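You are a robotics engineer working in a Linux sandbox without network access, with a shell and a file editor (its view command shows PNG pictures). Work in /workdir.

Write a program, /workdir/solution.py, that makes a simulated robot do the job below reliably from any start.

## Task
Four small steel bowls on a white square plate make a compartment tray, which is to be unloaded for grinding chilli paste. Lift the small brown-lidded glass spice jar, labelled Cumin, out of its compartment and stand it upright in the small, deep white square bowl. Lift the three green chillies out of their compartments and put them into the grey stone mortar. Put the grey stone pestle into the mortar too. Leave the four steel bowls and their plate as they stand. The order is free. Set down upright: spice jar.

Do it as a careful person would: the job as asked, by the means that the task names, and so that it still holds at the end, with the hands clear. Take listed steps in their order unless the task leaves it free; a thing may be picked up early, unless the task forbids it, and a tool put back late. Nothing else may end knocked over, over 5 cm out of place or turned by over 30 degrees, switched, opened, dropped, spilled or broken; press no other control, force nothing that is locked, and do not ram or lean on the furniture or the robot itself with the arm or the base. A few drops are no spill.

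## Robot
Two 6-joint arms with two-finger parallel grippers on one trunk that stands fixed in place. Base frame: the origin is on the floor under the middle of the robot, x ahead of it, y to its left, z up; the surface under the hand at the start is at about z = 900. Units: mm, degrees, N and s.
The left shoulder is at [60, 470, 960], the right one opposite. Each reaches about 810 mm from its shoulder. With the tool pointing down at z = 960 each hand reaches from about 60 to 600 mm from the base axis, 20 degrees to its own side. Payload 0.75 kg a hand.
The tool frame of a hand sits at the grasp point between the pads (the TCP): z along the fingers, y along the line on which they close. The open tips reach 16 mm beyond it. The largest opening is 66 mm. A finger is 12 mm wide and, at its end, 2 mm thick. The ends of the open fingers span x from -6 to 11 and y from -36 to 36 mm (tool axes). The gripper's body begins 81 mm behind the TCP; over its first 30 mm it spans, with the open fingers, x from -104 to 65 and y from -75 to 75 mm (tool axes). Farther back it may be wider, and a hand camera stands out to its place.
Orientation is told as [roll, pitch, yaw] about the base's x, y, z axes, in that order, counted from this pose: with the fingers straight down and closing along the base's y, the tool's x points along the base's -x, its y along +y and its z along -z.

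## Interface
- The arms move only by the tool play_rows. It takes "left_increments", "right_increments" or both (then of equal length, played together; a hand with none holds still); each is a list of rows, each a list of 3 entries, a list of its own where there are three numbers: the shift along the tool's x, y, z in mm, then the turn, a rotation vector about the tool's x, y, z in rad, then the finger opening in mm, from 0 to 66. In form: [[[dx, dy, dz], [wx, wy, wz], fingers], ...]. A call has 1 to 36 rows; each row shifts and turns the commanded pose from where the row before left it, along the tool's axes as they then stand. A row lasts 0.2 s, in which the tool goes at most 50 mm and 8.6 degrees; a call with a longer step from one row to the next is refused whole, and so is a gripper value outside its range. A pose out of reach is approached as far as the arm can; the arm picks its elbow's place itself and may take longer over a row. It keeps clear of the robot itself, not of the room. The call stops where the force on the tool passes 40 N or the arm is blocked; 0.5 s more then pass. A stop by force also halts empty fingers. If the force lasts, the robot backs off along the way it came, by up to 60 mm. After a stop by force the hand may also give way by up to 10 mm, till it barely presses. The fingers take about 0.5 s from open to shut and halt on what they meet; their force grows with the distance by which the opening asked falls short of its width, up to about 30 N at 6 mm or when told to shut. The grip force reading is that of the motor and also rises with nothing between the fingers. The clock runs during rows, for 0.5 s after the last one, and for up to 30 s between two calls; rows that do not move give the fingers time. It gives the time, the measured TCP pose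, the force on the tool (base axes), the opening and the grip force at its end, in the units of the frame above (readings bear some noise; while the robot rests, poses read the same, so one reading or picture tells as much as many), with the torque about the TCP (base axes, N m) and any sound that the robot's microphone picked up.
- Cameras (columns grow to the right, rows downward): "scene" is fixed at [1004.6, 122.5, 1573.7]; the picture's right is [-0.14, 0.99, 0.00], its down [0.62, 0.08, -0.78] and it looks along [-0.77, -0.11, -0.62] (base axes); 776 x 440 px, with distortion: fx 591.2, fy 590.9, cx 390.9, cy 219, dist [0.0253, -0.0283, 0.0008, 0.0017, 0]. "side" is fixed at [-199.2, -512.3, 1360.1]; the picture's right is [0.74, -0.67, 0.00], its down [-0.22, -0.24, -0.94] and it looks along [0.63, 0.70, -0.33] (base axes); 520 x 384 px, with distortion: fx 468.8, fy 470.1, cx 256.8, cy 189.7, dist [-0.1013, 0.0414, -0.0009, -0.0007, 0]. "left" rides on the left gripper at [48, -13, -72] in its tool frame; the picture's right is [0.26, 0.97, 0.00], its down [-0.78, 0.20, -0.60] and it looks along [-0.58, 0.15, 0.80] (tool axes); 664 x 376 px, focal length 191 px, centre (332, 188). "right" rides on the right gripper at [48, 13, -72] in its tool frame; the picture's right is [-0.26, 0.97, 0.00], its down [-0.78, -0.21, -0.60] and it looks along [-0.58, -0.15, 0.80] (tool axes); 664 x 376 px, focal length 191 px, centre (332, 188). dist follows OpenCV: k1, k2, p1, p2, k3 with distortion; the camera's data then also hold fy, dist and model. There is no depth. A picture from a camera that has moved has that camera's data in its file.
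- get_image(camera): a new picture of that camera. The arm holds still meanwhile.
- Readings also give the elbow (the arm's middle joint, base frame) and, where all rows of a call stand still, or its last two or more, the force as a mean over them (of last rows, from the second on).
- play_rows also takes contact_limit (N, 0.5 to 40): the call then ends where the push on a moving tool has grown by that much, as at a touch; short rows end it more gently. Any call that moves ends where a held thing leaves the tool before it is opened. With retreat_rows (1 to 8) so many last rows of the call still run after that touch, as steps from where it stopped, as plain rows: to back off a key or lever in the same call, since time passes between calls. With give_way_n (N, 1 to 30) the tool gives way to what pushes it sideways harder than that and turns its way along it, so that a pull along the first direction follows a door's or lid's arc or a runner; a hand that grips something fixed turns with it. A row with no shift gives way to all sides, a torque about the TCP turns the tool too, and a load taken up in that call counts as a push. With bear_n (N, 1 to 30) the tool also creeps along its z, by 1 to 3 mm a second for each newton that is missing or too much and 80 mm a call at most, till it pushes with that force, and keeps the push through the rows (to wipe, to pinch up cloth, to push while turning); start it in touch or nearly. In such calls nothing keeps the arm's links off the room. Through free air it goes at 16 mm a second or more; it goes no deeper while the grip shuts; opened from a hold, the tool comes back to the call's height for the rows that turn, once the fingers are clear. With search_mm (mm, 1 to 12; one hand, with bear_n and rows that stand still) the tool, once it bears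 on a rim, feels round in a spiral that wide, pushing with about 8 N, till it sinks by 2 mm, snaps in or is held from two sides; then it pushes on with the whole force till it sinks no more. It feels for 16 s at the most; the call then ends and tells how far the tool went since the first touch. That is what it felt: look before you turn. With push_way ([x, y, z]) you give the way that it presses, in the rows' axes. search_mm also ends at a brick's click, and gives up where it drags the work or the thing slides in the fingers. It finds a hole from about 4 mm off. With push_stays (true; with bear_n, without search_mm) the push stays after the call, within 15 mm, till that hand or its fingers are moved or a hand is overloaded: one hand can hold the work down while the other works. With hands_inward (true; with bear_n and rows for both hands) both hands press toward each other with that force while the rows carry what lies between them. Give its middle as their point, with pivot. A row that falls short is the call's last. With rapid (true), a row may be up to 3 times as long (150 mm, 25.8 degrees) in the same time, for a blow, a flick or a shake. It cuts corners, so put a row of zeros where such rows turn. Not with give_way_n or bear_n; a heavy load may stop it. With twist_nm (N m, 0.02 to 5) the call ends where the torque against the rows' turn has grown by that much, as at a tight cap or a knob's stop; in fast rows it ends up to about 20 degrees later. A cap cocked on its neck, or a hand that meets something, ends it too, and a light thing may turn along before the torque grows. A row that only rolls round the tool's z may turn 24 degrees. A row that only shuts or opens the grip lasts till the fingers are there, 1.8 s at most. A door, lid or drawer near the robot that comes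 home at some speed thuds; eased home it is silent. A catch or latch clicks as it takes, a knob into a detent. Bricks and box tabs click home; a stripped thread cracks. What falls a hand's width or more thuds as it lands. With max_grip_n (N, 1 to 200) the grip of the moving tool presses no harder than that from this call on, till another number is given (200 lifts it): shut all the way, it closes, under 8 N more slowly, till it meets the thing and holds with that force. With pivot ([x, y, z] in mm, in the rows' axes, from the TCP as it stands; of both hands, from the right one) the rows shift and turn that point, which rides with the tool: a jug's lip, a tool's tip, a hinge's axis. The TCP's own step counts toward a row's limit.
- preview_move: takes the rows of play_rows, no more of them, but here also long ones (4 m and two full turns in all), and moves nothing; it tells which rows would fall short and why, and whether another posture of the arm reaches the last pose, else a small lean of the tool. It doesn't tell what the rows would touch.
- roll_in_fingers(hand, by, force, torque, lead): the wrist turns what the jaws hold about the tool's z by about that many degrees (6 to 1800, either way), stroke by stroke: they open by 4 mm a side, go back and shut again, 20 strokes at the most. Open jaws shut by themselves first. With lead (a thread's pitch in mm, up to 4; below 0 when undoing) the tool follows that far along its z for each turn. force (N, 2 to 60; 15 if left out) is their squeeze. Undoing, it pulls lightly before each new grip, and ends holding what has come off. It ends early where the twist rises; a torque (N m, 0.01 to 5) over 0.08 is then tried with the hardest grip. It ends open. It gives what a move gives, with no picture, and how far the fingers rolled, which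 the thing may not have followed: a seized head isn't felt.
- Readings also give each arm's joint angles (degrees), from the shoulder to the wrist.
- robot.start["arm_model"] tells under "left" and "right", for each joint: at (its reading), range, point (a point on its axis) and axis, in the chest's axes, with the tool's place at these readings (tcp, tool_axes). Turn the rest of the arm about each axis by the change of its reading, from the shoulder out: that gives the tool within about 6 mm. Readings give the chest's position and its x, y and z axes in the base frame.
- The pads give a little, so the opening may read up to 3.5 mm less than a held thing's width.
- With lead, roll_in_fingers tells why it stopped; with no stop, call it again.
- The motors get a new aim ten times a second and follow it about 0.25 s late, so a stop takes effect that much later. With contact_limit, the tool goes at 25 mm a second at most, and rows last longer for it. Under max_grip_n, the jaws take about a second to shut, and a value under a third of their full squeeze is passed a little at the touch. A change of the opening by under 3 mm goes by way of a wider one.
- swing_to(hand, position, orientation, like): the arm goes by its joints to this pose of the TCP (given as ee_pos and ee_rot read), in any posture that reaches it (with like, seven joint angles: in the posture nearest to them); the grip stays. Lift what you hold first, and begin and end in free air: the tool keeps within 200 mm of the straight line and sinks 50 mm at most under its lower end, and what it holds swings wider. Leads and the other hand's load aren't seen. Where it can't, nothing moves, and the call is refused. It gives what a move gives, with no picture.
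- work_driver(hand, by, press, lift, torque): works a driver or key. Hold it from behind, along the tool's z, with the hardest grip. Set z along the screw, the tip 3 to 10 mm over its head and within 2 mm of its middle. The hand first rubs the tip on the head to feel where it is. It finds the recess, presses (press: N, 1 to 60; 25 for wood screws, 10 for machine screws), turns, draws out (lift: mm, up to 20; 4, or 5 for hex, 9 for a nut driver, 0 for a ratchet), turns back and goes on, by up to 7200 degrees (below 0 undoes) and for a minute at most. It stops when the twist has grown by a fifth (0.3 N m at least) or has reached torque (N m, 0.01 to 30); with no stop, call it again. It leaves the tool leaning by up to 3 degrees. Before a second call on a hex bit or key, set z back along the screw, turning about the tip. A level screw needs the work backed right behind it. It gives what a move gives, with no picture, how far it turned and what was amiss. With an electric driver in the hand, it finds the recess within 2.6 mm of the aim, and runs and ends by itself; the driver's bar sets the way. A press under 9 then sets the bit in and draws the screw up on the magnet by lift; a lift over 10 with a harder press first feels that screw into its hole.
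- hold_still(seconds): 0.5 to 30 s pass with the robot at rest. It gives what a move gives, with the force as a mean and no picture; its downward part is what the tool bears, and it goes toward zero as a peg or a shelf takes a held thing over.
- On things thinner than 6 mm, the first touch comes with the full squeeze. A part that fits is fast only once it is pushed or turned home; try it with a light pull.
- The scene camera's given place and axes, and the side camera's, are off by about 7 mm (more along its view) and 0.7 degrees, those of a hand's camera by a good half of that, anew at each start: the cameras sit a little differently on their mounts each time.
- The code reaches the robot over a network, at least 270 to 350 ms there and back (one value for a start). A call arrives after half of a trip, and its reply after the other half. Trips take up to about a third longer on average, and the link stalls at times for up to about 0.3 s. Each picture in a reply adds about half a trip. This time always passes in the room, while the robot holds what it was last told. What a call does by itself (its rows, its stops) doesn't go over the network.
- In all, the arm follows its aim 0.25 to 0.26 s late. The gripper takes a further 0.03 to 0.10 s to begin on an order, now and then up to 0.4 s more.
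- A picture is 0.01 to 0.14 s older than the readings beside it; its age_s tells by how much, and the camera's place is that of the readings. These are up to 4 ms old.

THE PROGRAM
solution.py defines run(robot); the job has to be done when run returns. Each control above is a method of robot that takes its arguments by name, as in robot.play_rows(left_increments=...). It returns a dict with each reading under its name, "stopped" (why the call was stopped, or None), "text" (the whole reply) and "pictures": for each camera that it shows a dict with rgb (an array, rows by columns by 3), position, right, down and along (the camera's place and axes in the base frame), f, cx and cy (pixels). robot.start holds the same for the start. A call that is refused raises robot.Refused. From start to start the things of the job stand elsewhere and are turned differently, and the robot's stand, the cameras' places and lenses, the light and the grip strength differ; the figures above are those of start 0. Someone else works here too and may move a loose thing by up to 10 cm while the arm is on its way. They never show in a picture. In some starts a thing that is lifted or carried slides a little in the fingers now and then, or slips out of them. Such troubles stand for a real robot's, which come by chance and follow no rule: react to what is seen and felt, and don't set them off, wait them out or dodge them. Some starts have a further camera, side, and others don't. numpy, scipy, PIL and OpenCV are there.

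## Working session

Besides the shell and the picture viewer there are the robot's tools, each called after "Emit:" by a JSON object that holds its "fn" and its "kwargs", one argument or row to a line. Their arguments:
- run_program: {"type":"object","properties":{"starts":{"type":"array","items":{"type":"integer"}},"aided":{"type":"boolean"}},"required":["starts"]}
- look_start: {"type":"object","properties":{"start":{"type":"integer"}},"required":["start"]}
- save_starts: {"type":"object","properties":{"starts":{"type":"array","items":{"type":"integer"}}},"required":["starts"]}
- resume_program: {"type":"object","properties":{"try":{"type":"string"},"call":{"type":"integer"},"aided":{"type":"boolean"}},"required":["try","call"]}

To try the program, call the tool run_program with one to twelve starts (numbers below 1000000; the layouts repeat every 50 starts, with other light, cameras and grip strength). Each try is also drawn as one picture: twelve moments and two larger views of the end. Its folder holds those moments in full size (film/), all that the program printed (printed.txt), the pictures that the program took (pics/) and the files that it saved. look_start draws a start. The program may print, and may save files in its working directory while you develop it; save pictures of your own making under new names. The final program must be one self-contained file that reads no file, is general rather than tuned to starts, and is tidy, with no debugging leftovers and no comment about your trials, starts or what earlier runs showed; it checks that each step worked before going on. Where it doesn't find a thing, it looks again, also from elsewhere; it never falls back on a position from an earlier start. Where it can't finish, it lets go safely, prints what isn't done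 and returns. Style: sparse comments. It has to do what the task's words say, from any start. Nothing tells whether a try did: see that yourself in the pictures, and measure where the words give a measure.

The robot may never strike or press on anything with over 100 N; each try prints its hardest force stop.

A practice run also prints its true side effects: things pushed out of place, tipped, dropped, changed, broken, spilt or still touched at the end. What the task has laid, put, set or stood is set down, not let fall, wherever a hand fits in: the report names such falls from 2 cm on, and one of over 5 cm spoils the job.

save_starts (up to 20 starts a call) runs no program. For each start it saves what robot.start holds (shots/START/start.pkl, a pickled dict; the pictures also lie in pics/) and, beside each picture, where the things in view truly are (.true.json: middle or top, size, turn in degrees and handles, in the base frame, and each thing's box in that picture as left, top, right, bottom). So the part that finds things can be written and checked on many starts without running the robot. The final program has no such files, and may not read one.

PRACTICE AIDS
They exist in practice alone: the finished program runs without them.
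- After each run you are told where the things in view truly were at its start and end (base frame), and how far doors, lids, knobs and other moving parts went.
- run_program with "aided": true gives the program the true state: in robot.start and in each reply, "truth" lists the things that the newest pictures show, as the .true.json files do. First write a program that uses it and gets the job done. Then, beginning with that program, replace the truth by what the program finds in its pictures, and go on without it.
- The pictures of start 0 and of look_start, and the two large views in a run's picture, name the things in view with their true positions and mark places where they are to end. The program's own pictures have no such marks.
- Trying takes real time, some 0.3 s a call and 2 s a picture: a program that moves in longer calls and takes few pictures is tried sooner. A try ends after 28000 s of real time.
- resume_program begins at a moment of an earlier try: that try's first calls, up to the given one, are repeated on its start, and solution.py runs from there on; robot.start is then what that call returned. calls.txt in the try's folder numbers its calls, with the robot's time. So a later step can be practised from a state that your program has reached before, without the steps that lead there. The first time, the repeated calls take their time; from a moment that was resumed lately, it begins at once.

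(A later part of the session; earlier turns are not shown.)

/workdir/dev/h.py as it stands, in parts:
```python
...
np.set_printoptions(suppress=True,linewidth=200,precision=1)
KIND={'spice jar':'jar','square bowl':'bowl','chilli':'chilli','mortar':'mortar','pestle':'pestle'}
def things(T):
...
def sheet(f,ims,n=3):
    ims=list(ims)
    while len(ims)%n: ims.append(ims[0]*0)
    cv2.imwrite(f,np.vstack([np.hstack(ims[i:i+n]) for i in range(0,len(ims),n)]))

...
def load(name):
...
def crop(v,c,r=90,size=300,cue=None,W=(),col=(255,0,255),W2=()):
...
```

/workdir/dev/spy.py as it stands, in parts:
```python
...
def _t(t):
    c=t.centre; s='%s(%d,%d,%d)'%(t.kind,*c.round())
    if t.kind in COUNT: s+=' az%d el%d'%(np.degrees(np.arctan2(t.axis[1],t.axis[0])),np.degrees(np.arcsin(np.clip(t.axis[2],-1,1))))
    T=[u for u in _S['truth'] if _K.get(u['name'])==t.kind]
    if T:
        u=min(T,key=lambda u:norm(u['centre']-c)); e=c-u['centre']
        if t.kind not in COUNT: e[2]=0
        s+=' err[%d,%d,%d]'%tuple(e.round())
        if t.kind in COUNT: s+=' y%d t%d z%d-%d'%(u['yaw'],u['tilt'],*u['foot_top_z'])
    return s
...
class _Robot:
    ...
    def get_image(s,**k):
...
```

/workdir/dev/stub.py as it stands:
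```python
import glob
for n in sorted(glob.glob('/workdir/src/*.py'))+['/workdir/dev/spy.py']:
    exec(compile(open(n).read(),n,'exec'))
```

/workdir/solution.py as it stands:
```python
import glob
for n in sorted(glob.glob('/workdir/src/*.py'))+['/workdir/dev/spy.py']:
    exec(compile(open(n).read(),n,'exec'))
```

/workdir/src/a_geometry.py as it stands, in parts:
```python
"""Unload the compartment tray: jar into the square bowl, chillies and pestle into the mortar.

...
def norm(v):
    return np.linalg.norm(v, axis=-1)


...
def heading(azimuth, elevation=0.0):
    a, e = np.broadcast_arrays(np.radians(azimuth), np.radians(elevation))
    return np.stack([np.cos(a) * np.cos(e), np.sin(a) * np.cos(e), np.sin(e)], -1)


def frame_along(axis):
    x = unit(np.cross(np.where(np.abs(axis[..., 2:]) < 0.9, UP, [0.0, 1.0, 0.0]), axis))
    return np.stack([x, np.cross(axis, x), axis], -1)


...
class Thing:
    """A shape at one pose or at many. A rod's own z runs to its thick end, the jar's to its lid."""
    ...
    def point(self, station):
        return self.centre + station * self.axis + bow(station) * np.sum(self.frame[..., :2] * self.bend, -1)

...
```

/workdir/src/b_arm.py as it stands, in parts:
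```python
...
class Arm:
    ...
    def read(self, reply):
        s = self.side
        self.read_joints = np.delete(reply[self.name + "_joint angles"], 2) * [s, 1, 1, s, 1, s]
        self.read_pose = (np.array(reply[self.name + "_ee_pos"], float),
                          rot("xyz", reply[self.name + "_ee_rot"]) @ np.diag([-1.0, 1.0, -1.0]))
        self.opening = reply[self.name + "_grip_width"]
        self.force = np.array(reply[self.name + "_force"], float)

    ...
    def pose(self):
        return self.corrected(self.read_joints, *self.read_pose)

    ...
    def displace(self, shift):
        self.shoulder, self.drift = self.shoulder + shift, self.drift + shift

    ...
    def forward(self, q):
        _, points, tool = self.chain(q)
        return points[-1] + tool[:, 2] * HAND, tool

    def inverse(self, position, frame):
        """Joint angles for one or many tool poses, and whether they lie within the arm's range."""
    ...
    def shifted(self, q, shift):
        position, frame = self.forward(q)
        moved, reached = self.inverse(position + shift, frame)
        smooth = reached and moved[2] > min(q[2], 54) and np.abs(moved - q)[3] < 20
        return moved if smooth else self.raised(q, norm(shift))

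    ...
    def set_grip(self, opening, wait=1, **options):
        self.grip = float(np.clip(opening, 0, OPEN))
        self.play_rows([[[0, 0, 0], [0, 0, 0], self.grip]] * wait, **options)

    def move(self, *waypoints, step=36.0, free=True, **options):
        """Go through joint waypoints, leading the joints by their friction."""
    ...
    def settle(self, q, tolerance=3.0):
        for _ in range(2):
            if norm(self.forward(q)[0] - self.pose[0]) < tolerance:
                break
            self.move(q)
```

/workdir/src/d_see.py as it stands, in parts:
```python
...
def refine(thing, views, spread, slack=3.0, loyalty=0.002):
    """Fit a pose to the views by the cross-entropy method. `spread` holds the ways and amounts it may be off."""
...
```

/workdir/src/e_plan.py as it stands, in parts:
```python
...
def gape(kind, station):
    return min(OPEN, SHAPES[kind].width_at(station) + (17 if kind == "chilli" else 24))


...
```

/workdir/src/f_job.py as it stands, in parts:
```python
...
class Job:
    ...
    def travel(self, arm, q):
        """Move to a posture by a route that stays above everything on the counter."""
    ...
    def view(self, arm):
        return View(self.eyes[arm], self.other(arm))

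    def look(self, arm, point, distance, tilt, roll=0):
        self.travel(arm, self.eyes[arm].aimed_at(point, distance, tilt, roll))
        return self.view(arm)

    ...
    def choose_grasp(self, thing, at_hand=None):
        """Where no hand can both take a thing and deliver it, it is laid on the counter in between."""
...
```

View /workdir/dev/g1.png

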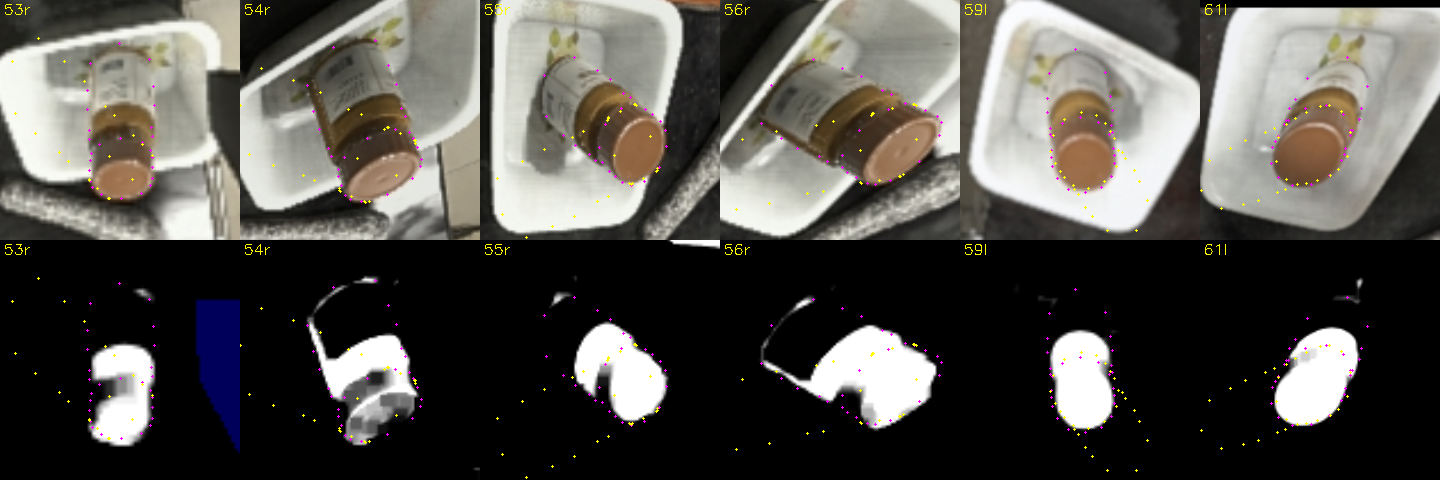

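```bash
cd /workdir/dev && export OMP_NUM_THREADS=1 OPENBLAS_NUM_THREADS=1 && ls ../shots/3 ../shots/3/pics | head -20; cat > j2.py <<'E'
from h import *
for s in range(0,20,2):
    T={}
    for f in glob.glob(f'/workdir/shots/{s}/pics/*.true.json'):
        d=json.load(open(f)); d=d if isinstance(d,list) else d.get('things',d)
        for t in d: T[t['name'],tuple(t['centre'])]=t
    T=list(T.values())
    B=[t for t in T if 'steel' in t['name'] or 'compartment' in t['name']]
    if s==0: print({t['name'] for t in T})
    out=''
    for t in sorted([t for t in T if t['name'] in('chilli','spice jar')],key=lambda t:(round(t['centre'][0]/47+.3),t['centre'][1])):
        if not B: continue
        b=min(B,key=lambda b:norm(np.subtract(b['centre'],t['centre'])))
        out+=' | %s %s y%d t%d z%s'%(t['name'][:2],np.subtract(t['centre'],b['centre'])[:2].round(),t['yaw'],t['tilt'],t['foot_top_z'])
    print(s,out)
E
python j2.py; ./L 010_start5 150 300 | grep -v "move pick\|place\|find"
```

```text
../shots/3:
pics
start.pkl

../shots/3/pics:
000_left.json
000_left.png
000_left.true.json
000_right.json
000_right.png
000_right.true.json
000_scene.json
000_scene.png
000_scene.true.json
000_side.json
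000_side.png
000_side.true.json
{'square plate', 'lid', 'spice jar', 'mortar', 'square bowl', 'chilli paste bowl', 'chilli', 'small steel bowl', 'pestle'}
0  | ch [0. 0.] y-90 t0 z[939.0, 959.0] | sp [0. 0.] y-90 t0 z[907.0, 1007.0] | ch [0. 0.] y-90 t1 z[939.0, 958.0] | ch [0. 0.] y-90 t1 z[938.0, 961.0]
2  | ch [0. 0.] y-90 t0 z[939.0, 959.0] | sp [0. 0.] y-90 t0 z[907.0, 1007.0] | ch [0. 0.] y-90 t1 z[939.0, 958.0] | ch [0. 0.] y-90 t1 z[938.0, 961.0]
4  | ch [0. 0.] y-90 t0 z[939.0, 959.0] | sp [0. 0.] y-90 t0 z[907.0, 1007.0] | ch [0. 0.] y-90 t1 z[939.0, 958.0] | ch [0. 0.] y-90 t1 z[938.0, 961.0]
6  | ch [0. 0.] y-90 t0 z[939.0, 959.0] | sp [0. 0.] y-90 t0 z[907.0, 1007.0] | ch [0. 0.] y-90 t1 z[939.0, 958.0] | ch [0. 0.] y-90 t1 z[938.0, 961.0]
8  | ch [0. 0.] y-90 t0 z[939.0, 959.0] | sp [0. 0.] y-90 t0 z[907.0, 1007.0] | ch [0. 0.] y-90 t1 z[939.0, 958.0] | ch [0. 0.] y-90 t1 z[938.0, 961.0]
10  | ch [0. 0.] y-90 t0 z[939.0, 959.0] | sp [0. 0.] y-90 t0 z[907.0, 1007.0] | ch [0. 0.] y-90 t1 z[939.0, 958.0] | ch [0. 0.] y-90 t1 z[938.0, 961.0]
12  | ch [0. 0.] y-90 t0 z[939.0, 959.0] | sp [0. 0.] y-90 t0 z[907.0, 1007.0] | ch [0. 0.] y-90 t1 z[939.0, 958.0] | ch [0. 0.] y-90 t1 z[938.0, 961.0]
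14  | ch [0. 0.] y-90 t0 z[939.0, 959.0] | sp [0. 0.] y-90 t0 z[907.0, 1007.0] | ch [0. 0.] y-90 t1 z[939.0, 958.0] | ch [0. 0.] y-90 t1 z[938.0, 961.0]
16  | ch [0. 0.] y-90 t0 z[939.0, 959.0] | sp [0. 0.] y-90 t0 z[907.0, 1007.0] | ch [0. 0.] y-90 t1 z[939.0, 958.0] | ch [0. 0.] y-90 t1 z[938.0, 961.0]
18  | ch [0. 0.] y-90 t0 z[939.0, 959.0] | sp [0. 0.] y-90 t0 z[907.0, 1007.0] | ch [0. 0.] y-90 t1 z[939.0, 958.0] | ch [0. 0.] y-90 t1 z[938.0, 961.0]
 157 inspect v31 0.49 jar(404,-123,957) az0 el90 err[1,0,0] y-90 t0 z907-1007 0.60/1.0 0.57/1.0
 157 plan right -3 12 [ 45. 6. 108. 0. 28. -0.] 0.1s
 162 pick v32 0.58 jar(406,-122,956) az99 el89 err[3,1,-1] y-90 t0 z907-1007 0.60/1.0 0.57/1.0 0.66/1.0
 164 pick v33 0.56 jar(407,-120,955) az77 el89 err[4,3,-2] y-90 t0 z907-1007 0.57/1.0 0.66/1.0 0.58/1.0
 169 grip 0.0 -> 40.9 [ 408. -119.2 971.9]
 172 check_load v34 0.27 jar(406,-120,1021) az59 el88 err[3,4,0] y-90 t1 z971-1072 0.36/0.6
 177 check_load v35 0.27 jar(311,97,1046) az80 el88 err[3,5,-1] y-69 t1 z996-1097 0.39/0.6
 183 move set_down miss [-1. 0. 4.4] g 40.9 F7
 185 grip 54.9 -> 55.0 [310.2 96.7 970.4]
 189 PICK chilli(496,-123,950) az-89 el3 err[-1,0,1] y-90 t1 z938-961
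 189 plan right 25 -10 [ 44. 42. 47. -12. 86. -46.] 1.7s
 208 inspect v38 0.78 chilli(498,-120,945) az-88 el4 err[1,3,-4] y-90 t1 z938-961 0.90/1.0 0.95/1.0
 208 plan right 23 5 [ 36. 35. 60. 7. 76. 123.] 0.9s
 216 pick v39 0.87 chilli(498,-121,945) az-90 el5 err[1,2,-4] y-90 t1 z938-961 0.90/1.0 0.95/1.0 0.95/1.0
 219 pick v40 0.89 chilli(499,-121,944) az-90 el6 err[2,2,-5] y-90 t1 z938-961 0.95/1.0 0.95/1.0 0.92/1.0
 223 grip 0.0 -> 14.3 [ 498.6 -130.8 947.3]
 226 check_load v41 0.67 chilli(494,-123,1015) az-90 el4 err[1,0,-7] y-90 t4 z1007-1037 0.88/0.6
 232 check_load v42 0.71 chilli(525,31,1073) az83 el84 err[7,3,-11] y46 t67 z1023-1146 1.00/0.5
 236 check_load v44 0.69 chilli(508,12,1077) az-143 el73 err[11,7,-14] y29 t86 z1028-1153 0.93/0.6
 243 move set_down miss [ 0.7 -1.3 -1. ] g 13.9 F8
 246 grip 27.9 -> 28.2 [ 498.5 1.8 1005.9]
 249 PICK chilli(406,-218,953) az-89 el0 err[3,-1,4] y-90 t0 z939-959
 249 plan right 14 -10 [ 43. 21. 81. -11. 85. -46.] 1.4s
 261 inspect v47 0.85 chilli(406,-220,952) az-89 el0 err[3,-3,3] y-90 t0 z939-959 0.99/1.0 1.00/1.0
 261 plan right 4 -10 [ 43. 21. 82. -11. 85. -45.] 1.2s
 265 pick v48 0.85 chilli(407,-220,950) az-90 el0 err[4,-3,1] y-90 t0 z939-959 0.98/1.0 0.93/1.0 0.88/1.0
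 268 pick v49 0.82 chilli(407,-220,949) az-90 el0 err[4,-3,0] y-90 t0 z939-959 0.92/1.0 0.88/1.0 0.80/1.0
 273 grip 0.0 -> 12.6 [ 407. -207.5 955.6]
 276 check_load v50 0.75 chilli(409,-229,1011) az-88 el-13 err[4,-11,-5] y-90 t7 z1005-1027 0.99/0.6
 282 check_load v51 0.78 chilli(530,35,1084) az-108 el-87 err[5,0,-18] y-132 t72 z1040-1164 1.00/0.7
 288 move set_down miss [-0. -0.2 1.6] g 12.5 F32
 291 grip 26.5 -> 26.7 [ 533.9 43. 1009. ]
 294 PICK chilli(498,-221,953) az-85 el-7 err[17,-7,9] y-89 t169 z932-957
 294 plan right 20 -20 [ 34. 35. 57. -6. 90. -60.] 2.1s
```

```bash
cd /workdir/dev && export OMP_NUM_THREADS=1 OPENBLAS_NUM_THREADS=1 && ./L 010_start5 83 157 | grep -v "move pick\|place\|find\|inside"; ./L 010_start5 294 335 | grep -v "place\|find\|inside"; cat > j3.py <<'E'
from h import *
A,E,V,L=load('010_start5')
sheet('g1.png',[crop(V[i],(497,-185,950),75,360) for i in (37,38,39,41)]+[crop(V[i],(490,-215,945),75,360) for i in (53,54,55,56)],4)
E
python j3.py
```

```text
 134 PICK jar(405,-122,957) az0 el90 err[2,1,0] y-90 t0 z907-1007
 134 plan right 7 12 [ 45. 6. 108. 0. 28. -0.] 0.1s
 157 inspect v31 0.49 jar(404,-123,957) az0 el90 err[1,0,0] y-90 t0 z907-1007 0.60/1.0 0.57/1.0
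 157 plan right -3 12 [ 45. 6. 108. 0. 28. -0.] 0.1s
 294 PICK chilli(498,-221,953) az-85 el-7 err[17,-7,9] y-89 t169 z932-957
 294 plan right 20 -20 [ 34. 35. 57. -6. 90. -60.] 2.1s
 306 inspect v54 0.81 chilli(481,-217,942) az-90 el1 err[0,-3,-2] y-89 t169 z932-957 0.95/1.0 0.94/1.0
 306 plan right 28 -32 [ 37. 34. 61. -6. 87. -53.] 2.0s
 311 pick v55 0.88 chilli(483,-216,939) az-88 el-2 err[2,-2,-5] y-89 t169 z932-957 0.95/1.0 0.91/1.0 0.95/0.8
 315 move pick miss [-0.8 -0.8 1.2] g 28.4 F22
 315 pick v56 0.86 chilli(483,-217,937) az-88 el-3 err[2,-3,-7] y-89 t169 z932-957 0.90/1.0 0.94/0.8 0.92/0.8
 317 move pick miss [-0.7 1.7 -1.6] g 28.4 F10
 320 grip 0.0 -> 9.3 [ 481.9 -180.9 942.8]
 322 move pick miss [-0.8 -0.3 -1.4] g 9.3 F7
 322 check_load v57 0.68 chilli(481,-213,1012) az-87 el3 err[4,-8,-7] y-90 t157 z1000-1037 1.00/0.4
 328 check_load v58 0.63 chilli(517,56,1078) az-126 el-69 err[5,1,-22] y-126 t108 z1038-1163 0.91/0.5
 331 check_load v60 0.63 chilli(514,59,1074) az-130 el-56 err[4,0,-20] y-129 t116 z1034-1154 0.92/0.5
```

View /workdir/dev/g1.png

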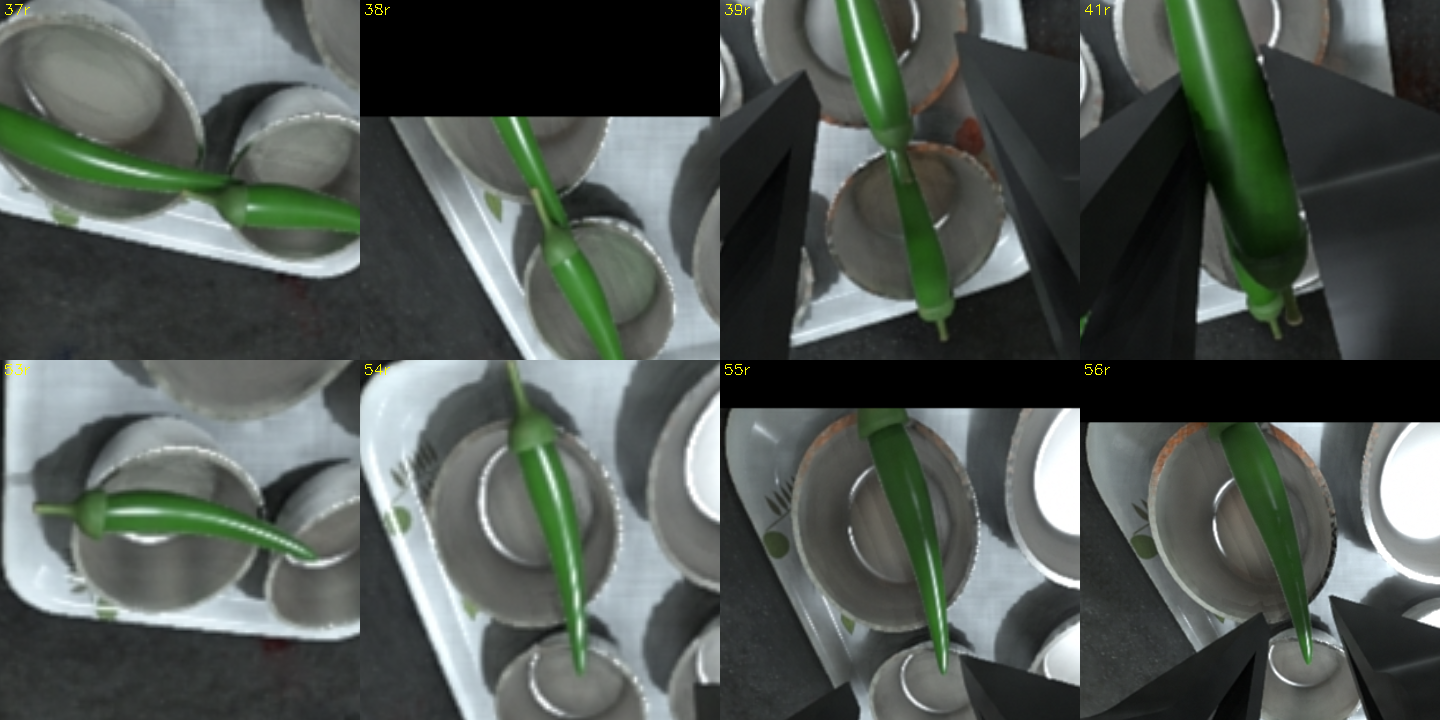

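```bash
cd /workdir && for r in 008_start0 008_start1 010_start2 010_start3 010_start4 010_start5 010_start10 010_start11; do echo "== $r $(grep -m2 ' right \[\| left \[' runs/$r/log.txt | sed 's/  */ /g' | tr '\n' ' ')"; awk '$1<460' runs/$r/log.txt | grep "check_load\|plan " | sed -E 's/.*plan (r|l).*/\1/; s/.*check_load v[0-9]+ [0-9.]+ (.)[a-z]+\([^)]*\) az-?[0-9]+ (el-?[0-9]+) err(\[[^]]*\]).*/\1\2\3/' | uniq | tr '\n' ' '; echo; done
```

```text
== 008_start0  81 right [ 0. -0.2 0.1 -0. -0.4 1.1] [-5. -4.6 -2.9]  81 left [ 1.1 1.4 -1.8 -4.2 3.5 -1.7] [4.8 4.5 0.5] 
r l r l jel81[2,6,2] jel82[3,4,5] r l r l 
== 008_start1  77 right [ 0.5 -0.3 0.3 -1.1 -0.7 1.4] [-3.4 0.5 -1.5]  77 left [-0.5 0.8 -1.1 1.9 2.1 -0.9] [ 3.3 -0.5 -1. ] 
r l r l jel79[6,-13,6] jel81[13,-21,6] jel77[17,-24,5] r cel-3[1,1,-12] cel-51[8,14,-4] r l cel-74[4,-13,-22] cel-28[11,10,-30] l pel-41[1,1,0] pel-87[-2,1,-4] 
== 010_start2  73 right [-0.5 0.5 -0.7 1.9 1.3 3.5] [ 0.2 -5. 0.4]  73 left [-0.4 0.6 -0.7 0.9 1.4 0.8] [-0.2 4.8 -0.6] 
r jel88[-5,0,28] jel89[-5,-1,-1] r cel-4[-3,-5,-7] cel-65[-4,3,-9] r cel-18[-4,-13,0] cel-70[-1,1,-18] r cel-65[-13,13,-27] cel-46[1,14,-27] cel-43[7,13,-31] l pel0[-1,7,-3] pel-80[-2,0,8] 
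== 010_start3  78 right [-0.8 -0.1 0.1 2. -0.2 -4.5] [-0.3 -2.8 -0.9]  78 left [ 0.3 0.3 -0.4 -1. 0.8 -1.3] [ 0.3 2.8 -1.2] 
r jel89[12,8,6] jel87[11,13,8] r cel0[0,-5,-7] cel-65[1,1,-9] r cel-20[0,-17,-6] cel-76[2,-1,-20] r cel-3[2,-11,-8] cel-77[9,6,-10] cel-80[10,6,-11] l 
== 010_start4  76 right [ 0.1 0.4 -0.5 -0.5 1. 2.2] [ 2.6 -0.6 -0.3]  76 left [ 0.7 -1.2 1.5 -2.5 -3. -1.4] [-2.6 0.6 -1.5] 
l jel85[5,-1,1] jel89[6,-5,6] r cel19[1,6,-8] cel76[9,3,-9] r cel-16[2,-10,-3] cel-68[11,2,-19] cel-76[8,-1,-19] r cel-41[12,-17,-27] cel-65[20,9,-23] l 
== 010_start5  73 right [-0.5 -0. 0. 1.3 -0.1 -0.7] [ 1.1 1.2 -1.6]  73 left [-0.3 -0.9 1.1 0.2 -2.2 3.3] [-1.1 -1.2 -0.9] 
r jel88[3,4,0] jel88[3,5,-1] r cel4[1,0,-7] cel84[7,3,-11] cel73[11,7,-14] r cel-13[4,-11,-5] cel-87[5,0,-18] r cel3[4,-8,-7] cel-69[5,1,-22] cel-56[4,0,-20] l pel-32[1,-1,-10] pel-79[4,-6,3] pel-74[3,-5,2] 
== 010_start10  82 right [ 0.5 0.8 -1. -1.8 2. -0.7] [ 2.1 3.5 -0.7]  82 left [-0.9 -1.1 1.4 2.2 -2.7 -0.1] [-2. -3.4 -3.7] 
l jel89[4,-2,8] jel88[4,-1,4] r cel11[-1,6,-6] cel61[10,13,-11] r cel-27[2,-13,-6] cel-64[6,3,-19] r cel-48[-7,14,-23] cel-36[15,12,-6] cel-31[12,9,-3] 
== 010_start11  77 right [-0.3 0.2 -0.2 2.2 0.5 -1.4] [ 0.9 -2.5 -0.3]  77 left [-0.9 0.2 -0.2 2.6 0.4 -0.8] [-0.9 2.6 -2.3] 
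r jel89[2,8,-8] jel89[1,6,1] r cel15[-4,7,-6] cel84[4,8,-17] cel70[9,11,-15] r cel-7[-2,-6,-1] cel-85[-5,3,-10] r cel-11[74,-16,57] cel-68[-45,0,157] r 
```

```bash
cd /workdir/dev && export OMP_NUM_THREADS=1 OPENBLAS_NUM_THREADS=1 && cat > j4.py <<'E'
from h import *
for r in sys.argv[1:]:
    L=pickle.load(open(f'/workdir/runs/{r}/log.pkl','rb'))
    ev={}
    for e in L['events']:
        if e['views']: ev[e['views'][-1]]=e['name']
    last={}
    print('==',r)
    B=None
    for v in L['views']:
        if v['clock']>400: break
        for t in v['truth']:
            if t['name']=='square plate' and t['centre'][1]<0 and B is None: B=np.array(t['centre'])
        if B is None: continue
        for t in v['truth']:
            d=(t['centre']-B)
            if t['name'] in('chilli','small steel bowl') and abs(d[:2]).max()<110 and t['centre'][2]<1040:
                k=(t['name'][:2],'far' if d[0]>0 else 'near','L' if d[1]>0 else 'R'); s=np.r_[d[:2],t['centre'][2],t['yaw'],t['tilt']]
                if k in last and abs(s-last[k]).max()>1.5: print(v['id'],ev.get(v['id'],''),*k,(s-last[k]).round().astype(int))
                last[k]=s
E
python j4.py 008_start1 010_start2 010_start3 010_start4 010_start5 010_start10 010_start11 | sed 's/  */ /g'
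```

```text
== 008_start1
46 check_load ch far L [-4 -3 74 0 7]
46 check_load ch far R [-16 0 -3 -2 119]
53 check_load ch near R [-2 1 70 -3 7]
== 010_start2
29 check_load ch far L [-3 -2 74 -2 6]
29 check_load ch far R [-19 2 -4 -2 172]
36 check_load ch near R [ 0 -1 71 0 0]
43 check_load ch far R [-4 -2 70 -1 2]
== 010_start3
29 check_load ch far L [-1 -3 73 0 5]
29 check_load ch far R [-18 1 -4 0 166]
36 check_load ch near R [ 2 0 75 0 1]
43 check_load ch far R [-3 0 63 3 -2]
43 check_load sm far R [15 7 0 21 0]
43 check_load sm far L [2 1 0 3 0]
== 010_start4
32 check_load ch far L [-4 -1 67 0 6]
32 check_load ch far R [-15 0 -3 -2 119]
39 check_load ch near R [ 2 -2 70 0 5]
48 check_load ch far R [ -2 -3 66 -6 -28]
48 check_load sm far R [21 -3 0 20 0]
48 check_load sm far L [-1 2 0 -3 0]
== 010_start5
41 check_load ch far L [-4 0 73 0 3]
41 check_load ch far R [-16 3 -5 1 168]
50 check_load ch near R [ 2 -1 67 0 7]
57 check_load ch far R [ -4 9 75 -1 -12]
57 check_load sm far R [ 18 -13 0 20 0]
== 010_start10
32 check_load ch far L [-3 -2 73 -1 5]
32 check_load ch far R [-16 0 -3 -4 122]
39 check_load ch near R [-3 -2 67 0 8]
46 check_load ch far R [-3 3 71 -1 14]
== 010_start11
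29 check_load ch far L [-6 -6 71 -2 7]
29 check_load ch far R [-18 0 -3 0 132]
38 check_load ch near R [-1 -4 72 1 0]
45 check_load ch far R [-10 0 -36 -23 -76]
45 check_load sm far R [17 5 76 43 8]
```

```bash
cd /workdir && grep -n "" runs/010_start5/calls.txt | awk -F: '{print $2 $3}' | cut -c1-90 | sed -n '1,3p;84,96p'; grep -n "" runs/010_start3/calls.txt | awk -F: '{print $2 $3}' | cut -c1-90 | sed -n '58,66p'; grep PICK runs/010_start3/log.txt | head -3
```

```text
1 2.2 s play_rows
2 8.6 s play_rows
3 8.9 s get_image
84 189.2 s play_rows
85 197.6 s play_rows
86 201.2 s play_rows
87 204.7 s play_rows
88 205.0 s get_image
89 208.8 s play_rows
90 209.0 s get_image
91 216.5 s play_rows
92 216.8 s get_image
93 219.4 s play_rows
94 219.7 s get_image
95 221.7 s play_rows
96 223.9 s play_rows
58 135.7 s play_rows
59 139.6 s play_rows
60 143.0 s play_rows
61 143.4 s get_image
62 147.8 s play_rows
63 148.2 s get_image
64 152.4 s play_rows
65 152.9 s get_image
66 155.4 s play_rows
  78 PICK jar(400,-123,957) az0 el90 err[-3,0,0] y-90 t0 z907-1007
 135 PICK chilli(499,-126,941) az-84 el-2 err[2,-3,-8] y-90 t1 z938-961
 180 PICK chilli(402,-218,952) az-89 el0 err[-1,-1,3] y-90 t1 z939-959
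```

```bash
cd /workdir && cat > dev/res1.py <<'E'
import glob,pickle,os
for n in sorted(glob.glob('/workdir/src/*.py')): exec(compile(open(n).read(),n,'exec'))
np.set_printoptions(suppress=True,linewidth=200,precision=1)
def run(robot):
    k=int(open('/workdir/dev/var.txt').read()); open('/workdir/dev/var.txt','w').write(str(k+1))
    L=pickle.load(open('/workdir/runs/010_start5/log.pkl','rb'))
    class R:
        start={**L['start'],**{a:b for a,b in robot.start.items() if a!='pictures'}}
        def __getattr__(s,n): return getattr(robot,n)
    j=Job(R()); 
    for a in j.arms:
        e=dict(L['eyes'][a.name]); a.offset=e.pop('offset'); a.displace(e.pop('drift')); j.eyes[a].__dict__.update(e)
    a=j.arms[0]
    j.containers={'mortar':Thing('mortar',[520,33,900]),'bowl':Thing('bowl',[310,95,900])}
    j.compartments=[Thing('compartment',[x,y,900]) for x in(404,498) for y in(-122,-216)]
    def tell(s):
        T=robot.get_image(camera='right')['truth']
        print(s,a.pose[0],a.opening,*[(t['name'][:2],*map(int,t['centre']),t['yaw'],t['tilt']) for t in sorted(T,key=lambda t:-t['centre'][1]) if t['name']=='chilli' and t['centre'][0]>450])
    y=[-122,-122,-216,-216][k%4]
    thing=Thing('chilli',[498,y,949],frame_along(heading(-90)))
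    g=j.choose_grasp(thing); views=[j.look(a,thing.centre,260,0,g.q[5])]
    station,q=g.station,g.q; print(k,station,q)
    position, frame = a.forward(q); reach = position - thing.point(station)
    a.grip = gape('chilli', station)
    j.travel(a, a.shifted(q, -80 * frame[:, 2]))
    for back in (26, 0):
        views += [j.view(a)] * 2
        thing = refine(thing, views, 4 * LEEWAY['chilli'])[0]
        q = a.inverse(thing.point(station) + reach, frame)[0]
        a.move(a.shifted(q, -back * frame[:, 2]), step=16)
    a.settle(q); tell('at')
    a.set_grip(0,max_grip_n=11); tell('grip')
    for d in [[(0,0,8),(0,0,20),(0,0,50)],[(5,0,6),(10,0,20),(10,0,50)],[(0,-12,2),(0,-35,4),(0,-35,50)],[(-8,-5,2),(-14,-20,4),(-14,-30,50)]][k%4]:
        a.move(a.shifted(q,np.array(d,float)),step=8,free=False); tell(d)
E
echo 0 > dev/var.txt; cp dev/res1.py solution.py
```

```text
(no output)
```

Emit:
{"fn": "resume_program", "kwargs": {
  "try": "010_start5",
  "call": 86,
  "aided": true
}}

```text
start 5: the program ran to its end; ended at 226 s after 16 calls; force stops 0; side effects: chilli is still touched; picture: runs/011_start5/film.png
truly, at the start (base frame, mm): spice jar middle [403.0, -123.0, 957.0], turned -90.0 degrees; square bowl middle [307.0, 97.0, 929.0], turned 89.0 degrees; chilli middle [403.0, -217.0, 949.0], turned -90.0 degrees; mortar middle [512.0, 40.0, 945.0], turned 87.0 degrees; chilli middle [497.0, -123.0, 949.0], turned -90.0 degrees; chilli middle [497.0, -217.0, 949.0], turned -90.0 degrees; pestle middle [419.0, 296.0, 919.0], turned -50.0 degrees; lid middle [403.0, -123.0, 1001.0], turned -90.0 degrees; small steel bowl middle [403.0, -123.0, 921.0], turned -90.0 degrees; small steel bowl middle [403.0, -217.0, 921.0],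 turned -90.0 degrees; square plate middle [450.0, -170.0, 908.0], turned -90.0 degrees; small steel bowl middle [497.0, -123.0, 921.0], turned -90.0 degrees; small steel bowl middle [497.0, -217.0, 921.0], turned -90.0 degrees; measuring jug middle [650.0, 585.0, 972.0], turned -110.0 degrees; chilli paste bowl middle [585.0, 247.0, 918.0], turned -90.0 degrees
truly, at the end (base frame, mm): spice jar middle [306.0, 91.0, 953.0], turned -69.0 degrees; square bowl middle [307.0, 97.0, 929.0], turned 89.0 degrees; chilli middle [403.0, -217.0, 949.0], turned -90.0 degrees; mortar middle [512.0, 40.0, 945.0], turned 87.0 degrees; chilli middle [495.0, -125.0, 1002.0], turned -95.0 degrees; chilli middle [483.0, -217.0, 946.0], turned -94.0 degrees; pestle middle [419.0, 296.0, 919.0], turned -50.0 degrees; small steel bowl middle [497.0, -123.0, 921.0], turned -90.0 degrees; square plate middle [450.0, -170.0, 908.0], turned -90.0 degrees; small steel bowl middle [403.0, -123.0, 921.0], turned -90.0 degrees; small steel bowl middle [497.0, -217.0, 921.0], turned -90.0 degrees; small steel bowl middle [403.0, -217.0, 921.0], turned -90.0 degrees; lid middle [306.0, 91.0, 997.0], turned -69.0 degrees; steel tumbler middle [694.0, -337.0, 953.0], turned -90.0 degrees; chilli paste bowl middle [585.0, 247.0, 918.0], turned -90.0 degrees; garlic bowl middle [570.0, -480.0, 912.0], turned -90.0 degrees
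truly, parts that move: socket switch turns from -8 (shut) to 8 (open) degrees: 8 at the start, 8 to 8 on the way, 8 at the end
0 -10 [ 44.   38.2  53.7 -13.   79.4 -44.1]
at [ 497.7 -115.7  952. ] 31.7 ('ch', 497, -123, 949, -90.0, 1) ('ch', 497, -217, 949, -90.0, 1)
grip [ 496.9 -117.6  948.8] 14.3 ('ch', 497, -124, 948, -95.0, 4) ('ch', 487, -217, 946, -93.0, 84)
(0, 0, 8) [ 498.1 -116.9  957.3] 14.3 ('ch', 498, -124, 957, -95.0, 4) ('ch', 483, -217, 946, -94.0, 118)
(0, 0, 20) [ 497.4 -116.9  970.1] 14.3 ('ch', 497, -124, 970, -95.0, 3) ('ch', 483, -217, 946, -94.0, 119)
(0, 0, 50) [ 495.4 -117.6  999.2] 14.3 ('ch', 495, -124, 999, -94.0, 5) ('ch', 483, -217, 946, -94.0, 119)
```

```bash
cd /workdir && echo 2 > dev/var.txt
```

```text
(no output)
```

Emit:
{"fn": "resume_program", "kwargs": {
  "try": "010_start5",
  "call": 86,
  "aided": true
}}

```text
start 5: the program ran to its end; ended at 228 s after 16 calls; force stops 0; side effects: chilli is still touched; picture: runs/012_start5/film.png
truly, at the start (base frame, mm): spice jar middle [403.0, -123.0, 957.0], turned -90.0 degrees; square bowl middle [307.0, 97.0, 929.0], turned 89.0 degrees; chilli middle [403.0, -217.0, 949.0], turned -90.0 degrees; mortar middle [512.0, 40.0, 945.0], turned 87.0 degrees; chilli middle [497.0, -123.0, 949.0], turned -90.0 degrees; chilli middle [497.0, -217.0, 949.0], turned -90.0 degrees; pestle middle [419.0, 296.0, 919.0], turned -50.0 degrees; lid middle [403.0, -123.0, 1001.0], turned -90.0 degrees; small steel bowl middle [403.0, -123.0, 921.0], turned -90.0 degrees; small steel bowl middle [403.0, -217.0, 921.0], turned -90.0 degrees; square plate middle [450.0, -170.0, 908.0], turned -90.0 degrees; small steel bowl middle [497.0, -123.0, 921.0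], turned -90.0 degrees; small steel bowl middle [497.0, -217.0, 921.0], turned -90.0 degrees; measuring jug middle [650.0, 585.0, 972.0], turned -110.0 degrees; chilli paste bowl middle [585.0, 247.0, 918.0], turned -90.0 degrees
truly, at the end (base frame, mm): spice jar middle [306.0, 91.0, 953.0], turned -69.0 degrees; square bowl middle [307.0, 97.0, 929.0], turned 89.0 degrees; chilli middle [403.0, -217.0, 949.0], turned -90.0 degrees; mortar middle [512.0, 40.0, 945.0], turned 87.0 degrees; chilli middle [502.0, -123.0, 946.0], turned -86.0 degrees; chilli middle [498.0, -252.0, 1002.0], turned -89.0 degrees; pestle middle [419.0, 296.0, 919.0], turned -50.0 degrees; small steel bowl middle [497.0, -218.0, 921.0], turned -90.0 degrees; small steel bowl middle [403.0, -217.0, 921.0], turned -90.0 degrees; square plate middle [450.0, -170.0, 908.0], turned -90.0 degrees; small steel bowl middle [497.0, -123.0, 921.0], turned -90.0 degrees; small steel bowl middle [403.0, -123.0, 921.0], turned -90.0 degrees; lid middle [306.0, 91.0, 997.0], turned -69.0 degrees; steel tumbler middle [694.0, -337.0, 953.0], turned -90.0 degrees; peeled garlic clove middle [560.0, -478.0, 908.0]; garlic bowl middle [570.0, -480.0, 912.0], turned -90.0 degrees
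truly, parts that move: socket switch turns from -8 (shut) to 8 (open) degrees: 8 at the start, 8 to 8 on the way, 8 at the end
2 -10 [ 33.6  34.5  59.   -5.9  88.7 -56.1]
at [ 501.3 -208.6  945. ] 31.6 ('ch', 497, -123, 949, -90.0, 1) ('ch', 497, -217, 949, -90.0, 1)
grip [ 501.7 -209.8  944.4] 10.0 ('ch', 501, -123, 946, -86.0, 13) ('ch', 499, -217, 948, -89.0, 19)
(0, -12, 2) [ 501.6 -220.6  951.5] 9.8 ('ch', 502, -123, 946, -86.0, 14) ('ch', 499, -228, 956, -89.0, 20)
(0, -35, 4) [ 501.  -243.5  953.7] 9.8 ('ch', 502, -123, 946, -86.0, 14) ('ch', 499, -251, 958, -89.0, 20)
(0, -35, 50) [ 500.6 -244.9  997.9] 9.8 ('ch', 502, -123, 946, -86.0, 14) ('ch', 498, -252, 1002, -89.0, 21)
```

```bash
cd /workdir && echo 0 > dev/var.txt && sed -i 's/y=\[-122,-122,-216,-216\]/y=[-216,-122,-216,-216]/' dev/res1.py && sed -i "s/^    a.settle(q); tell('at')/    q=a.shifted(q,np.array([[-3,0,3],[4,0,0]][k%2],float)); a.move(q); tell('at')/" dev/res1.py && cp dev/res1.py solution.py
```

```text
(no output)
```

Emit:
{"fn": "resume_program", "kwargs": {
  "try": "010_start5",
  "call": 86,
  "aided": true
}}

```text
start 5: the program ran to its end; ended at 228 s after 17 calls; force stops 0; side effects: chilli is still touched; picture: runs/013_start5/film.png
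truly, at the start (base frame, mm): spice jar middle [403.0, -123.0, 957.0], turned -90.0 degrees; square bowl middle [307.0, 97.0, 929.0], turned 89.0 degrees; chilli middle [403.0, -217.0, 949.0], turned -90.0 degrees; mortar middle [512.0, 40.0, 945.0], turned 87.0 degrees; chilli middle [497.0, -123.0, 949.0], turned -90.0 degrees; chilli middle [497.0, -217.0, 949.0], turned -90.0 degrees; pestle middle [419.0, 296.0, 919.0], turned -50.0 degrees; lid middle [403.0, -123.0, 1001.0], turned -90.0 degrees; small steel bowl middle [403.0, -123.0, 921.0], turned -90.0 degrees; small steel bowl middle [403.0, -217.0, 921.0], turned -90.0 degrees; square plate middle [450.0, -170.0, 908.0], turned -90.0 degrees; small steel bowl middle [497.0, -123.0, 921.0], turned -90.0 degrees; small steel bowl middle [497.0, -217.0, 921.0], turned -90.0 degrees; measuring jug middle [650.0, 585.0, 972.0], turned -110.0 degrees; chilli paste bowl middle [585.0, 247.0, 918.0], turned -90.0 degrees
truly, at the end (base frame, mm): spice jar middle [306.0, 91.0, 953.0], turned -69.0 degrees; square bowl middle [307.0, 97.0, 929.0], turned 89.0 degrees; chilli middle [403.0, -217.0, 949.0], turned -90.0 degrees; mortar middle [512.0, 40.0, 945.0], turned 87.0 degrees; chilli middle [502.0, -122.0, 946.0], turned -83.0 degrees; chilli middle [495.0, -216.0, 1007.0], turned -90.0 degrees; pestle middle [419.0, 296.0, 919.0], turned -50.0 degrees; small steel bowl middle [497.0, -217.0, 921.0], turned -90.0 degrees; square plate middle [450.0, -170.0, 908.0], turned -90.0 degrees; small steel bowl middle [497.0, -123.0, 921.0], turned -90.0 degrees; small steel bowl middle [403.0, -217.0, 921.0], turned -90.0 degrees; small steel bowl middle [403.0, -123.0, 921.0], turned -90.0 degrees;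 lid middle [306.0, 91.0, 997.0], turned -69.0 degrees; steel tumbler middle [694.0, -337.0, 953.0], turned -90.0 degrees; peeled garlic clove middle [560.0, -478.0, 908.0]; garlic bowl middle [570.0, -480.0, 912.0], turned -90.0 degrees
truly, parts that move: socket switch turns from -8 (shut) to 8 (open) degrees: 8 at the start, 8 to 8 on the way, 8 at the end
0 -10 [ 33.6  34.5  59.   -5.9  88.7 -56.1]
at [ 497.4 -210.7  945.9] 31.6 ('ch', 497, -123, 949, -90.0, 1) ('ch', 497, -217, 949, -90.0, 1)
grip [ 498.  -210.6  948.7] 11.7 ('ch', 497, -123, 949, -90.0, 1) ('ch', 496, -217, 949, -90.0, 6)
(0, 0, 8) [ 498.4 -208.5  964.3] 11.7 ('ch', 502, -122, 946, -83.0, 8) ('ch', 497, -215, 965, -90.0, 6)
(0, 0, 20) [ 498.7 -208.3  976.7] 11.7 ('ch', 502, -122, 946, -83.0, 8) ('ch', 497, -215, 977, -91.0, 6)
(0, 0, 50) [ 496.8 -209.  1006.8] 11.7 ('ch', 502, -122, 946, -83.0, 8) ('ch', 495, -216, 1007, -90.0, 11)
```

Emit:
{"fn": "resume_program", "kwargs": {
  "try": "010_start5",
  "call": 86,
  "aided": true
}}

```text
start 5: the program ran to its end; ended at 227 s after 17 calls; force stops 0; side effects: chilli is still touched; picture: runs/014_start5/film.png
truly, at the start (base frame, mm): spice jar middle [403.0, -123.0, 957.0], turned -90.0 degrees; square bowl middle [307.0, 97.0, 929.0], turned 89.0 degrees; chilli middle [403.0, -217.0, 949.0], turned -90.0 degrees; mortar middle [512.0, 40.0, 945.0], turned 87.0 degrees; chilli middle [497.0, -123.0, 949.0], turned -90.0 degrees; chilli middle [497.0, -217.0, 949.0], turned -90.0 degrees; pestle middle [419.0, 296.0, 919.0], turned -50.0 degrees; lid middle [403.0, -123.0, 1001.0], turned -90.0 degrees; small steel bowl middle [403.0, -123.0, 921.0], turned -90.0 degrees; small steel bowl middle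 [403.0, -217.0, 921.0], turned -90.0 degrees; square plate middle [450.0, -170.0, 908.0], turned -90.0 degrees; small steel bowl middle [497.0, -123.0, 921.0], turned -90.0 degrees; small steel bowl middle [497.0, -217.0, 921.0], turned -90.0 degrees; measuring jug middle [650.0, 585.0, 972.0], turned -110.0 degrees; chilli paste bowl middle [585.0, 247.0, 918.0], turned -90.0 degrees
truly, at the end (base frame, mm): spice jar middle [306.0, 91.0, 953.0], turned -69.0 degrees; square bowl middle [307.0, 97.0, 929.0], turned 89.0 degrees; chilli middle [403.0, -217.0, 949.0], turned -90.0 degrees; mortar middle [512.0, 40.0, 945.0], turned 87.0 degrees; chilli middle [501.0, -124.0, 998.0], turned -91.0 degrees; chilli middle [484.0, -214.0, 944.0], turned -84.0 degrees; pestle middle [419.0, 296.0, 919.0], turned -50.0 degrees; small steel bowl middle [497.0, -123.0, 921.0], turned -90.0 degrees; square plate middle [450.0, -170.0, 908.0], turned -90.0 degrees; small steel bowl middle [403.0, -123.0, 921.0], turned -90.0 degrees; small steel bowl middle [497.0, -217.0, 921.0], turned -90.0 degrees; small steel bowl middle [403.0, -217.0, 921.0], turned -90.0 degrees; lid middle [306.0, 91.0, 997.0], turned -69.0 degrees; steel tumbler middle [694.0, -337.0, 953.0], turned -90.0 degrees; chilli paste bowl middle [585.0, 247.0, 918.0], turned -90.0 degrees; garlic bowl middle [570.0, -480.0, 912.0], turned -90.0 degrees
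truly, parts that move: socket switch turns from -8 (shut) to 8 (open) degrees: 8 at the start, 8 to 8 on the way, 8 at the end
1 -10 [ 44.   38.2  53.7 -13.   79.4 -44.1]
at [ 500.2 -115.4  952.9] 31.7 ('ch', 497, -123, 949, -90.0, 1) ('ch', 497, -217, 949, -90.0, 1)
grip [ 500.2 -115.5  951.1] 14.4 ('ch', 501, -124, 947, -91.0, 12) ('ch', 484, -214, 944, -84.0, 166)
(5, 0, 6) [ 501.  -115.3  960.4] 14.3 ('ch', 502, -123, 956, -91.0, 12) ('ch', 484, -214, 944, -84.0, 166)
(10, 0, 20) [ 500.6 -116.2  976.2] 14.3 ('ch', 502, -123, 973, -91.0, 11) ('ch', 484, -214, 944, -84.0, 166)
(10, 0, 50) [ 499.7 -116.9 1002.1] 14.3 ('ch', 501, -124, 998, -91.0, 11) ('ch', 484, -214, 944, -84.0, 166)
```

```bash
cd /workdir && cp dev/stub.py solution.py; for r in 008_start1 010_start2 010_start5 010_start11; do echo "== $r"; grep "FINAL\|set_down" runs/$r/log.txt | sed 's/  */ /g'; done; W=150 dev/L 010_start11 400 700 "move pick\|find bowl\|find mortar\|find jar\|find chilli" | head -50
```

```text
== 008_start1
 250 move set_down miss [ 1.8 -0.8 11.4] g 39.3
 305 move set_down miss [-0.2 -0.1 2.6] g 14.1
 367 move set_down miss [-0.5 0.6 2.2] g 12.2
 417 move set_down miss [-0.8 1.6 -4.3] g 26.2
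 548 move set_down miss [-0.8 1.7 2.5] g 12.4
 596 move set_down miss [0.3 1. 7.2] g 11.2
== 010_start2
 124 move set_down miss [-0.2 -0.1 1.1] g 37.7 F7
 167 move set_down miss [-1.3 0.2 -0.2] g 10.3 F8
 214 move set_down miss [-0.4 0.4 1.1] g 11.6 F6
 264 move set_down miss [-0.4 -0.8 1. ] g 15.8 F8
 370 move set_down miss [-1.6 -2.7 5. ] g 26.3 F6
 440 FINAL spice jar [ 1. 2. 953.] t 0 [903.0, 1003.0]
 440 FINAL chilli [-26. 12. 966.] t 119 [913.0, 1019.0]
 440 FINAL chilli [ 19. -1. 966.] t 81 [915.0, 1017.0]
 440 FINAL chilli [ 7. -32. 968.] t 123 [914.0, 1022.0]
 440 FINAL pestle [ 8. 11. 999.] t 77 [921.0, 1077.0]
== 010_start5
 183 move set_down miss [-1. 0. 4.4] g 40.9 F7
 243 move set_down miss [ 0.7 -1.3 -1. ] g 13.9 F8
 288 move set_down miss [-0. -0.2 1.6] g 12.5 F32
 338 move set_down miss [-1. 0.8 4.7] g 9.3 F6
 451 move set_down miss [ -3.1 -10. 28.6] g 23.7 F32
 518 FINAL spice jar [ -1. -6. 953.] t 0 [903.0, 1003.0]
 518 FINAL chilli [ 31. 17. 972.] t 51 [919.0, 1026.0]
 518 FINAL chilli [ 13. -12. 962.] t 39 [916.0, 1008.0]
 518 FINAL chilli [ -3. 19. 960.] t 141 [913.0, 1006.0]
 518 FINAL pestle [ 21. -17. 993.] t 50 [929.0, 1057.0]
== 010_start11
 129 move set_down miss [ 3.3 4. 20.4] g 37.3 F18
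 182 move set_down miss [0.3 8. 1.2] g 14.4 F6
 233 move set_down miss [3.6 3.8 6.4] g 7.6 F16
 287 move set_down miss [ 2.2 -3.5 2.3] g 4.0 F7
 513 move set_down miss [5.5 1.1 6.4] g 13.0 F15
 846 move set_down miss [ 8.5 15.5 61.3] g 26.1 F28
1382 FINAL spice jar [ 0. -4. 953.] t 0 [903.0, 1003.0]
1382 FINAL chilli [ 3. 14. 959.] t 142 [913.0, 1005.0]
1382 FINAL chilli [ 17. 3. 963.] t 36 [918.0, 1007.0]
1382 FINAL chilli [ -3. -22. 1008.] t 59 [950.0, 1065.0]
1382 FINAL pestle [ 32. 95. 916.] t 108 [887.0, 945.0]
 404 inside chilli | 0.24 chilli(540,50,1021) az-39 el-44 err[-18,40,63] y-149 t143 z913-1004 | 0.10 | 0.03 
 404 find pestle v71/24 | 0.63 pestle(470,206,921) az24 el2 err[-2,6,2] y24 t0 z900-939 | 0.24 
 404 inside pestle | 0.07 | 0.07 
 404 STOCK missing None loose ['chilli', 'pestle'] placed ['jar', 'chilli', 'chilli']
 404 PICK chilli(519,-268,908) az-114 el7 err[0,-1,-2] y-113 t58 z895-925
 404 plan right 83 20 [ 28. 25. 83. -13. 68. 145.] 55.8s
 449 inspect v73 0.59 chilli(518,-268,908) az-113 el2 err[-1,-1,-2] y-113 t58 z895-925 0.59/1.0 0.84/1.0
 449 plan right 55 -10 [ 34. 44. 53. -22. 97. -30.] 55.2s
 486 pick v74 0.45 chilli(517,-267,907) az-113 el1 err[-2,0,-3] y-113 t58 z895-925 0.51/1.0 0.82/1.0 0.44/0.6
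 489 pick v75 0.39 chilli(518,-268,903) az-112 el0 err[-1,-1,-7] y-113 t58 z895-925 0.84/1.0 0.48/0.6 0.44/0.7
 494 move settle miss [1.5 0.3 6.1] g 31.5 F11
 495 move settle miss [0.4 0.1 6. ] g 30.9 F7
 498 grip 0.0 -> 13.0 [ 521.2 -254.8 919.9]
 500 check_load v76 0.64 chilli(515,-288,958) az-67 el-57 err[-2,-21,-18] y-114 t56 z960-992 0.81/0.9
 500 place [44. 34. 58. 0. 45. -0.] [ 529.6 -20.9 1012.6] chilli(538,-16,970) az34 el-53
 506 check_load v77 0.70 chilli(524,-24,1076) az33 el-44 err[5,5,-29] y-122 t81 z1043-1167 0.89/1.0
 506 place [44. 32. 63. 0. 39. -0.] [ 531.3 -20.5 1014.4] chilli(539,-15,970) az34 el-51
 513 move set_down miss [5.5 1.1 6.4] g 13.0 F15
 516 grip 27.0 -> 27.1 [ 537. -19.7 1020.6]
 572 inside chilli | 0.21 chilli(518,-36,1011) az38 el-44 err[-24,-19,3] y-124 t78 z948-1069 | 0.21 chilli(585,25,983) az-111 el-62 err[15,23,20] y36 
 572 find pestle v90/12 | 0.60 pestle(471,206,921) az23 el2 err[-1,6,2] y24 t0 z900-939 | 0.28 
 572 inside pestle | 0.18 pestle(495,10,997) az-33 el-73 err[23,-190,78] y24 t0 z900-939 | 0.10 
 572 STOCK missing None loose ['pestle'] placed ['chilli', 'chilli', 'chilli']
 632 inside chilli | 0.25 chilli(536,50,1015) az-38 el-50 err[-6,67,7] y-124 t78 z948-1069 | 0.22 chilli(585,25,981) az-106 el-67 err[15,23,18] y36 t3
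 632 find pestle v102/24 | 0.62 pestle(470,206,921) az23 el1 err[-2,6,2] y24 t0 z900-939 | 0.27 
 632 inside pestle | 0.11 | 0.06 
 632 STOCK missing None loose ['pestle'] placed ['chilli', 'chilli', 'chilli']
 632 PICK pestle(470,206,921) az23 el1 err[-2,6,2] y24 t0 z900-939
 632 plan left 2 -18 [-38. 23. 84. 7. 67. 116.] 0.5s
 658 inspect v104 0.65 pestle(470,204,920) az23 el2 err[-2,4,1] y24 t0 z900-939 0.79/1.0 0.76/1.0
 658 plan left -8 -18 [-40. 27. 80. 13. 73. 113.] 0.5s
 661 pick v105 0.65 pestle(471,203,918) az23 el2 err[-1,3,-1] y24 t0 z900-939 0.78/1.0 0.74/1.0 0.70/0.8
 665 pick v106 0.65 pestle(470,202,918) az23 el2 err[-2,2,-1] y24 t0 z900-939 0.72/1.0 0.69/0.8 0.70/0.7
 668 grip 0.0 -> 25.6 [450.7 192. 917.5]
 671 SETBACK the pestle has slipped from the fingers
 673 grip 14.3 -> 13.7 [453.2 193.8 987.6]
```

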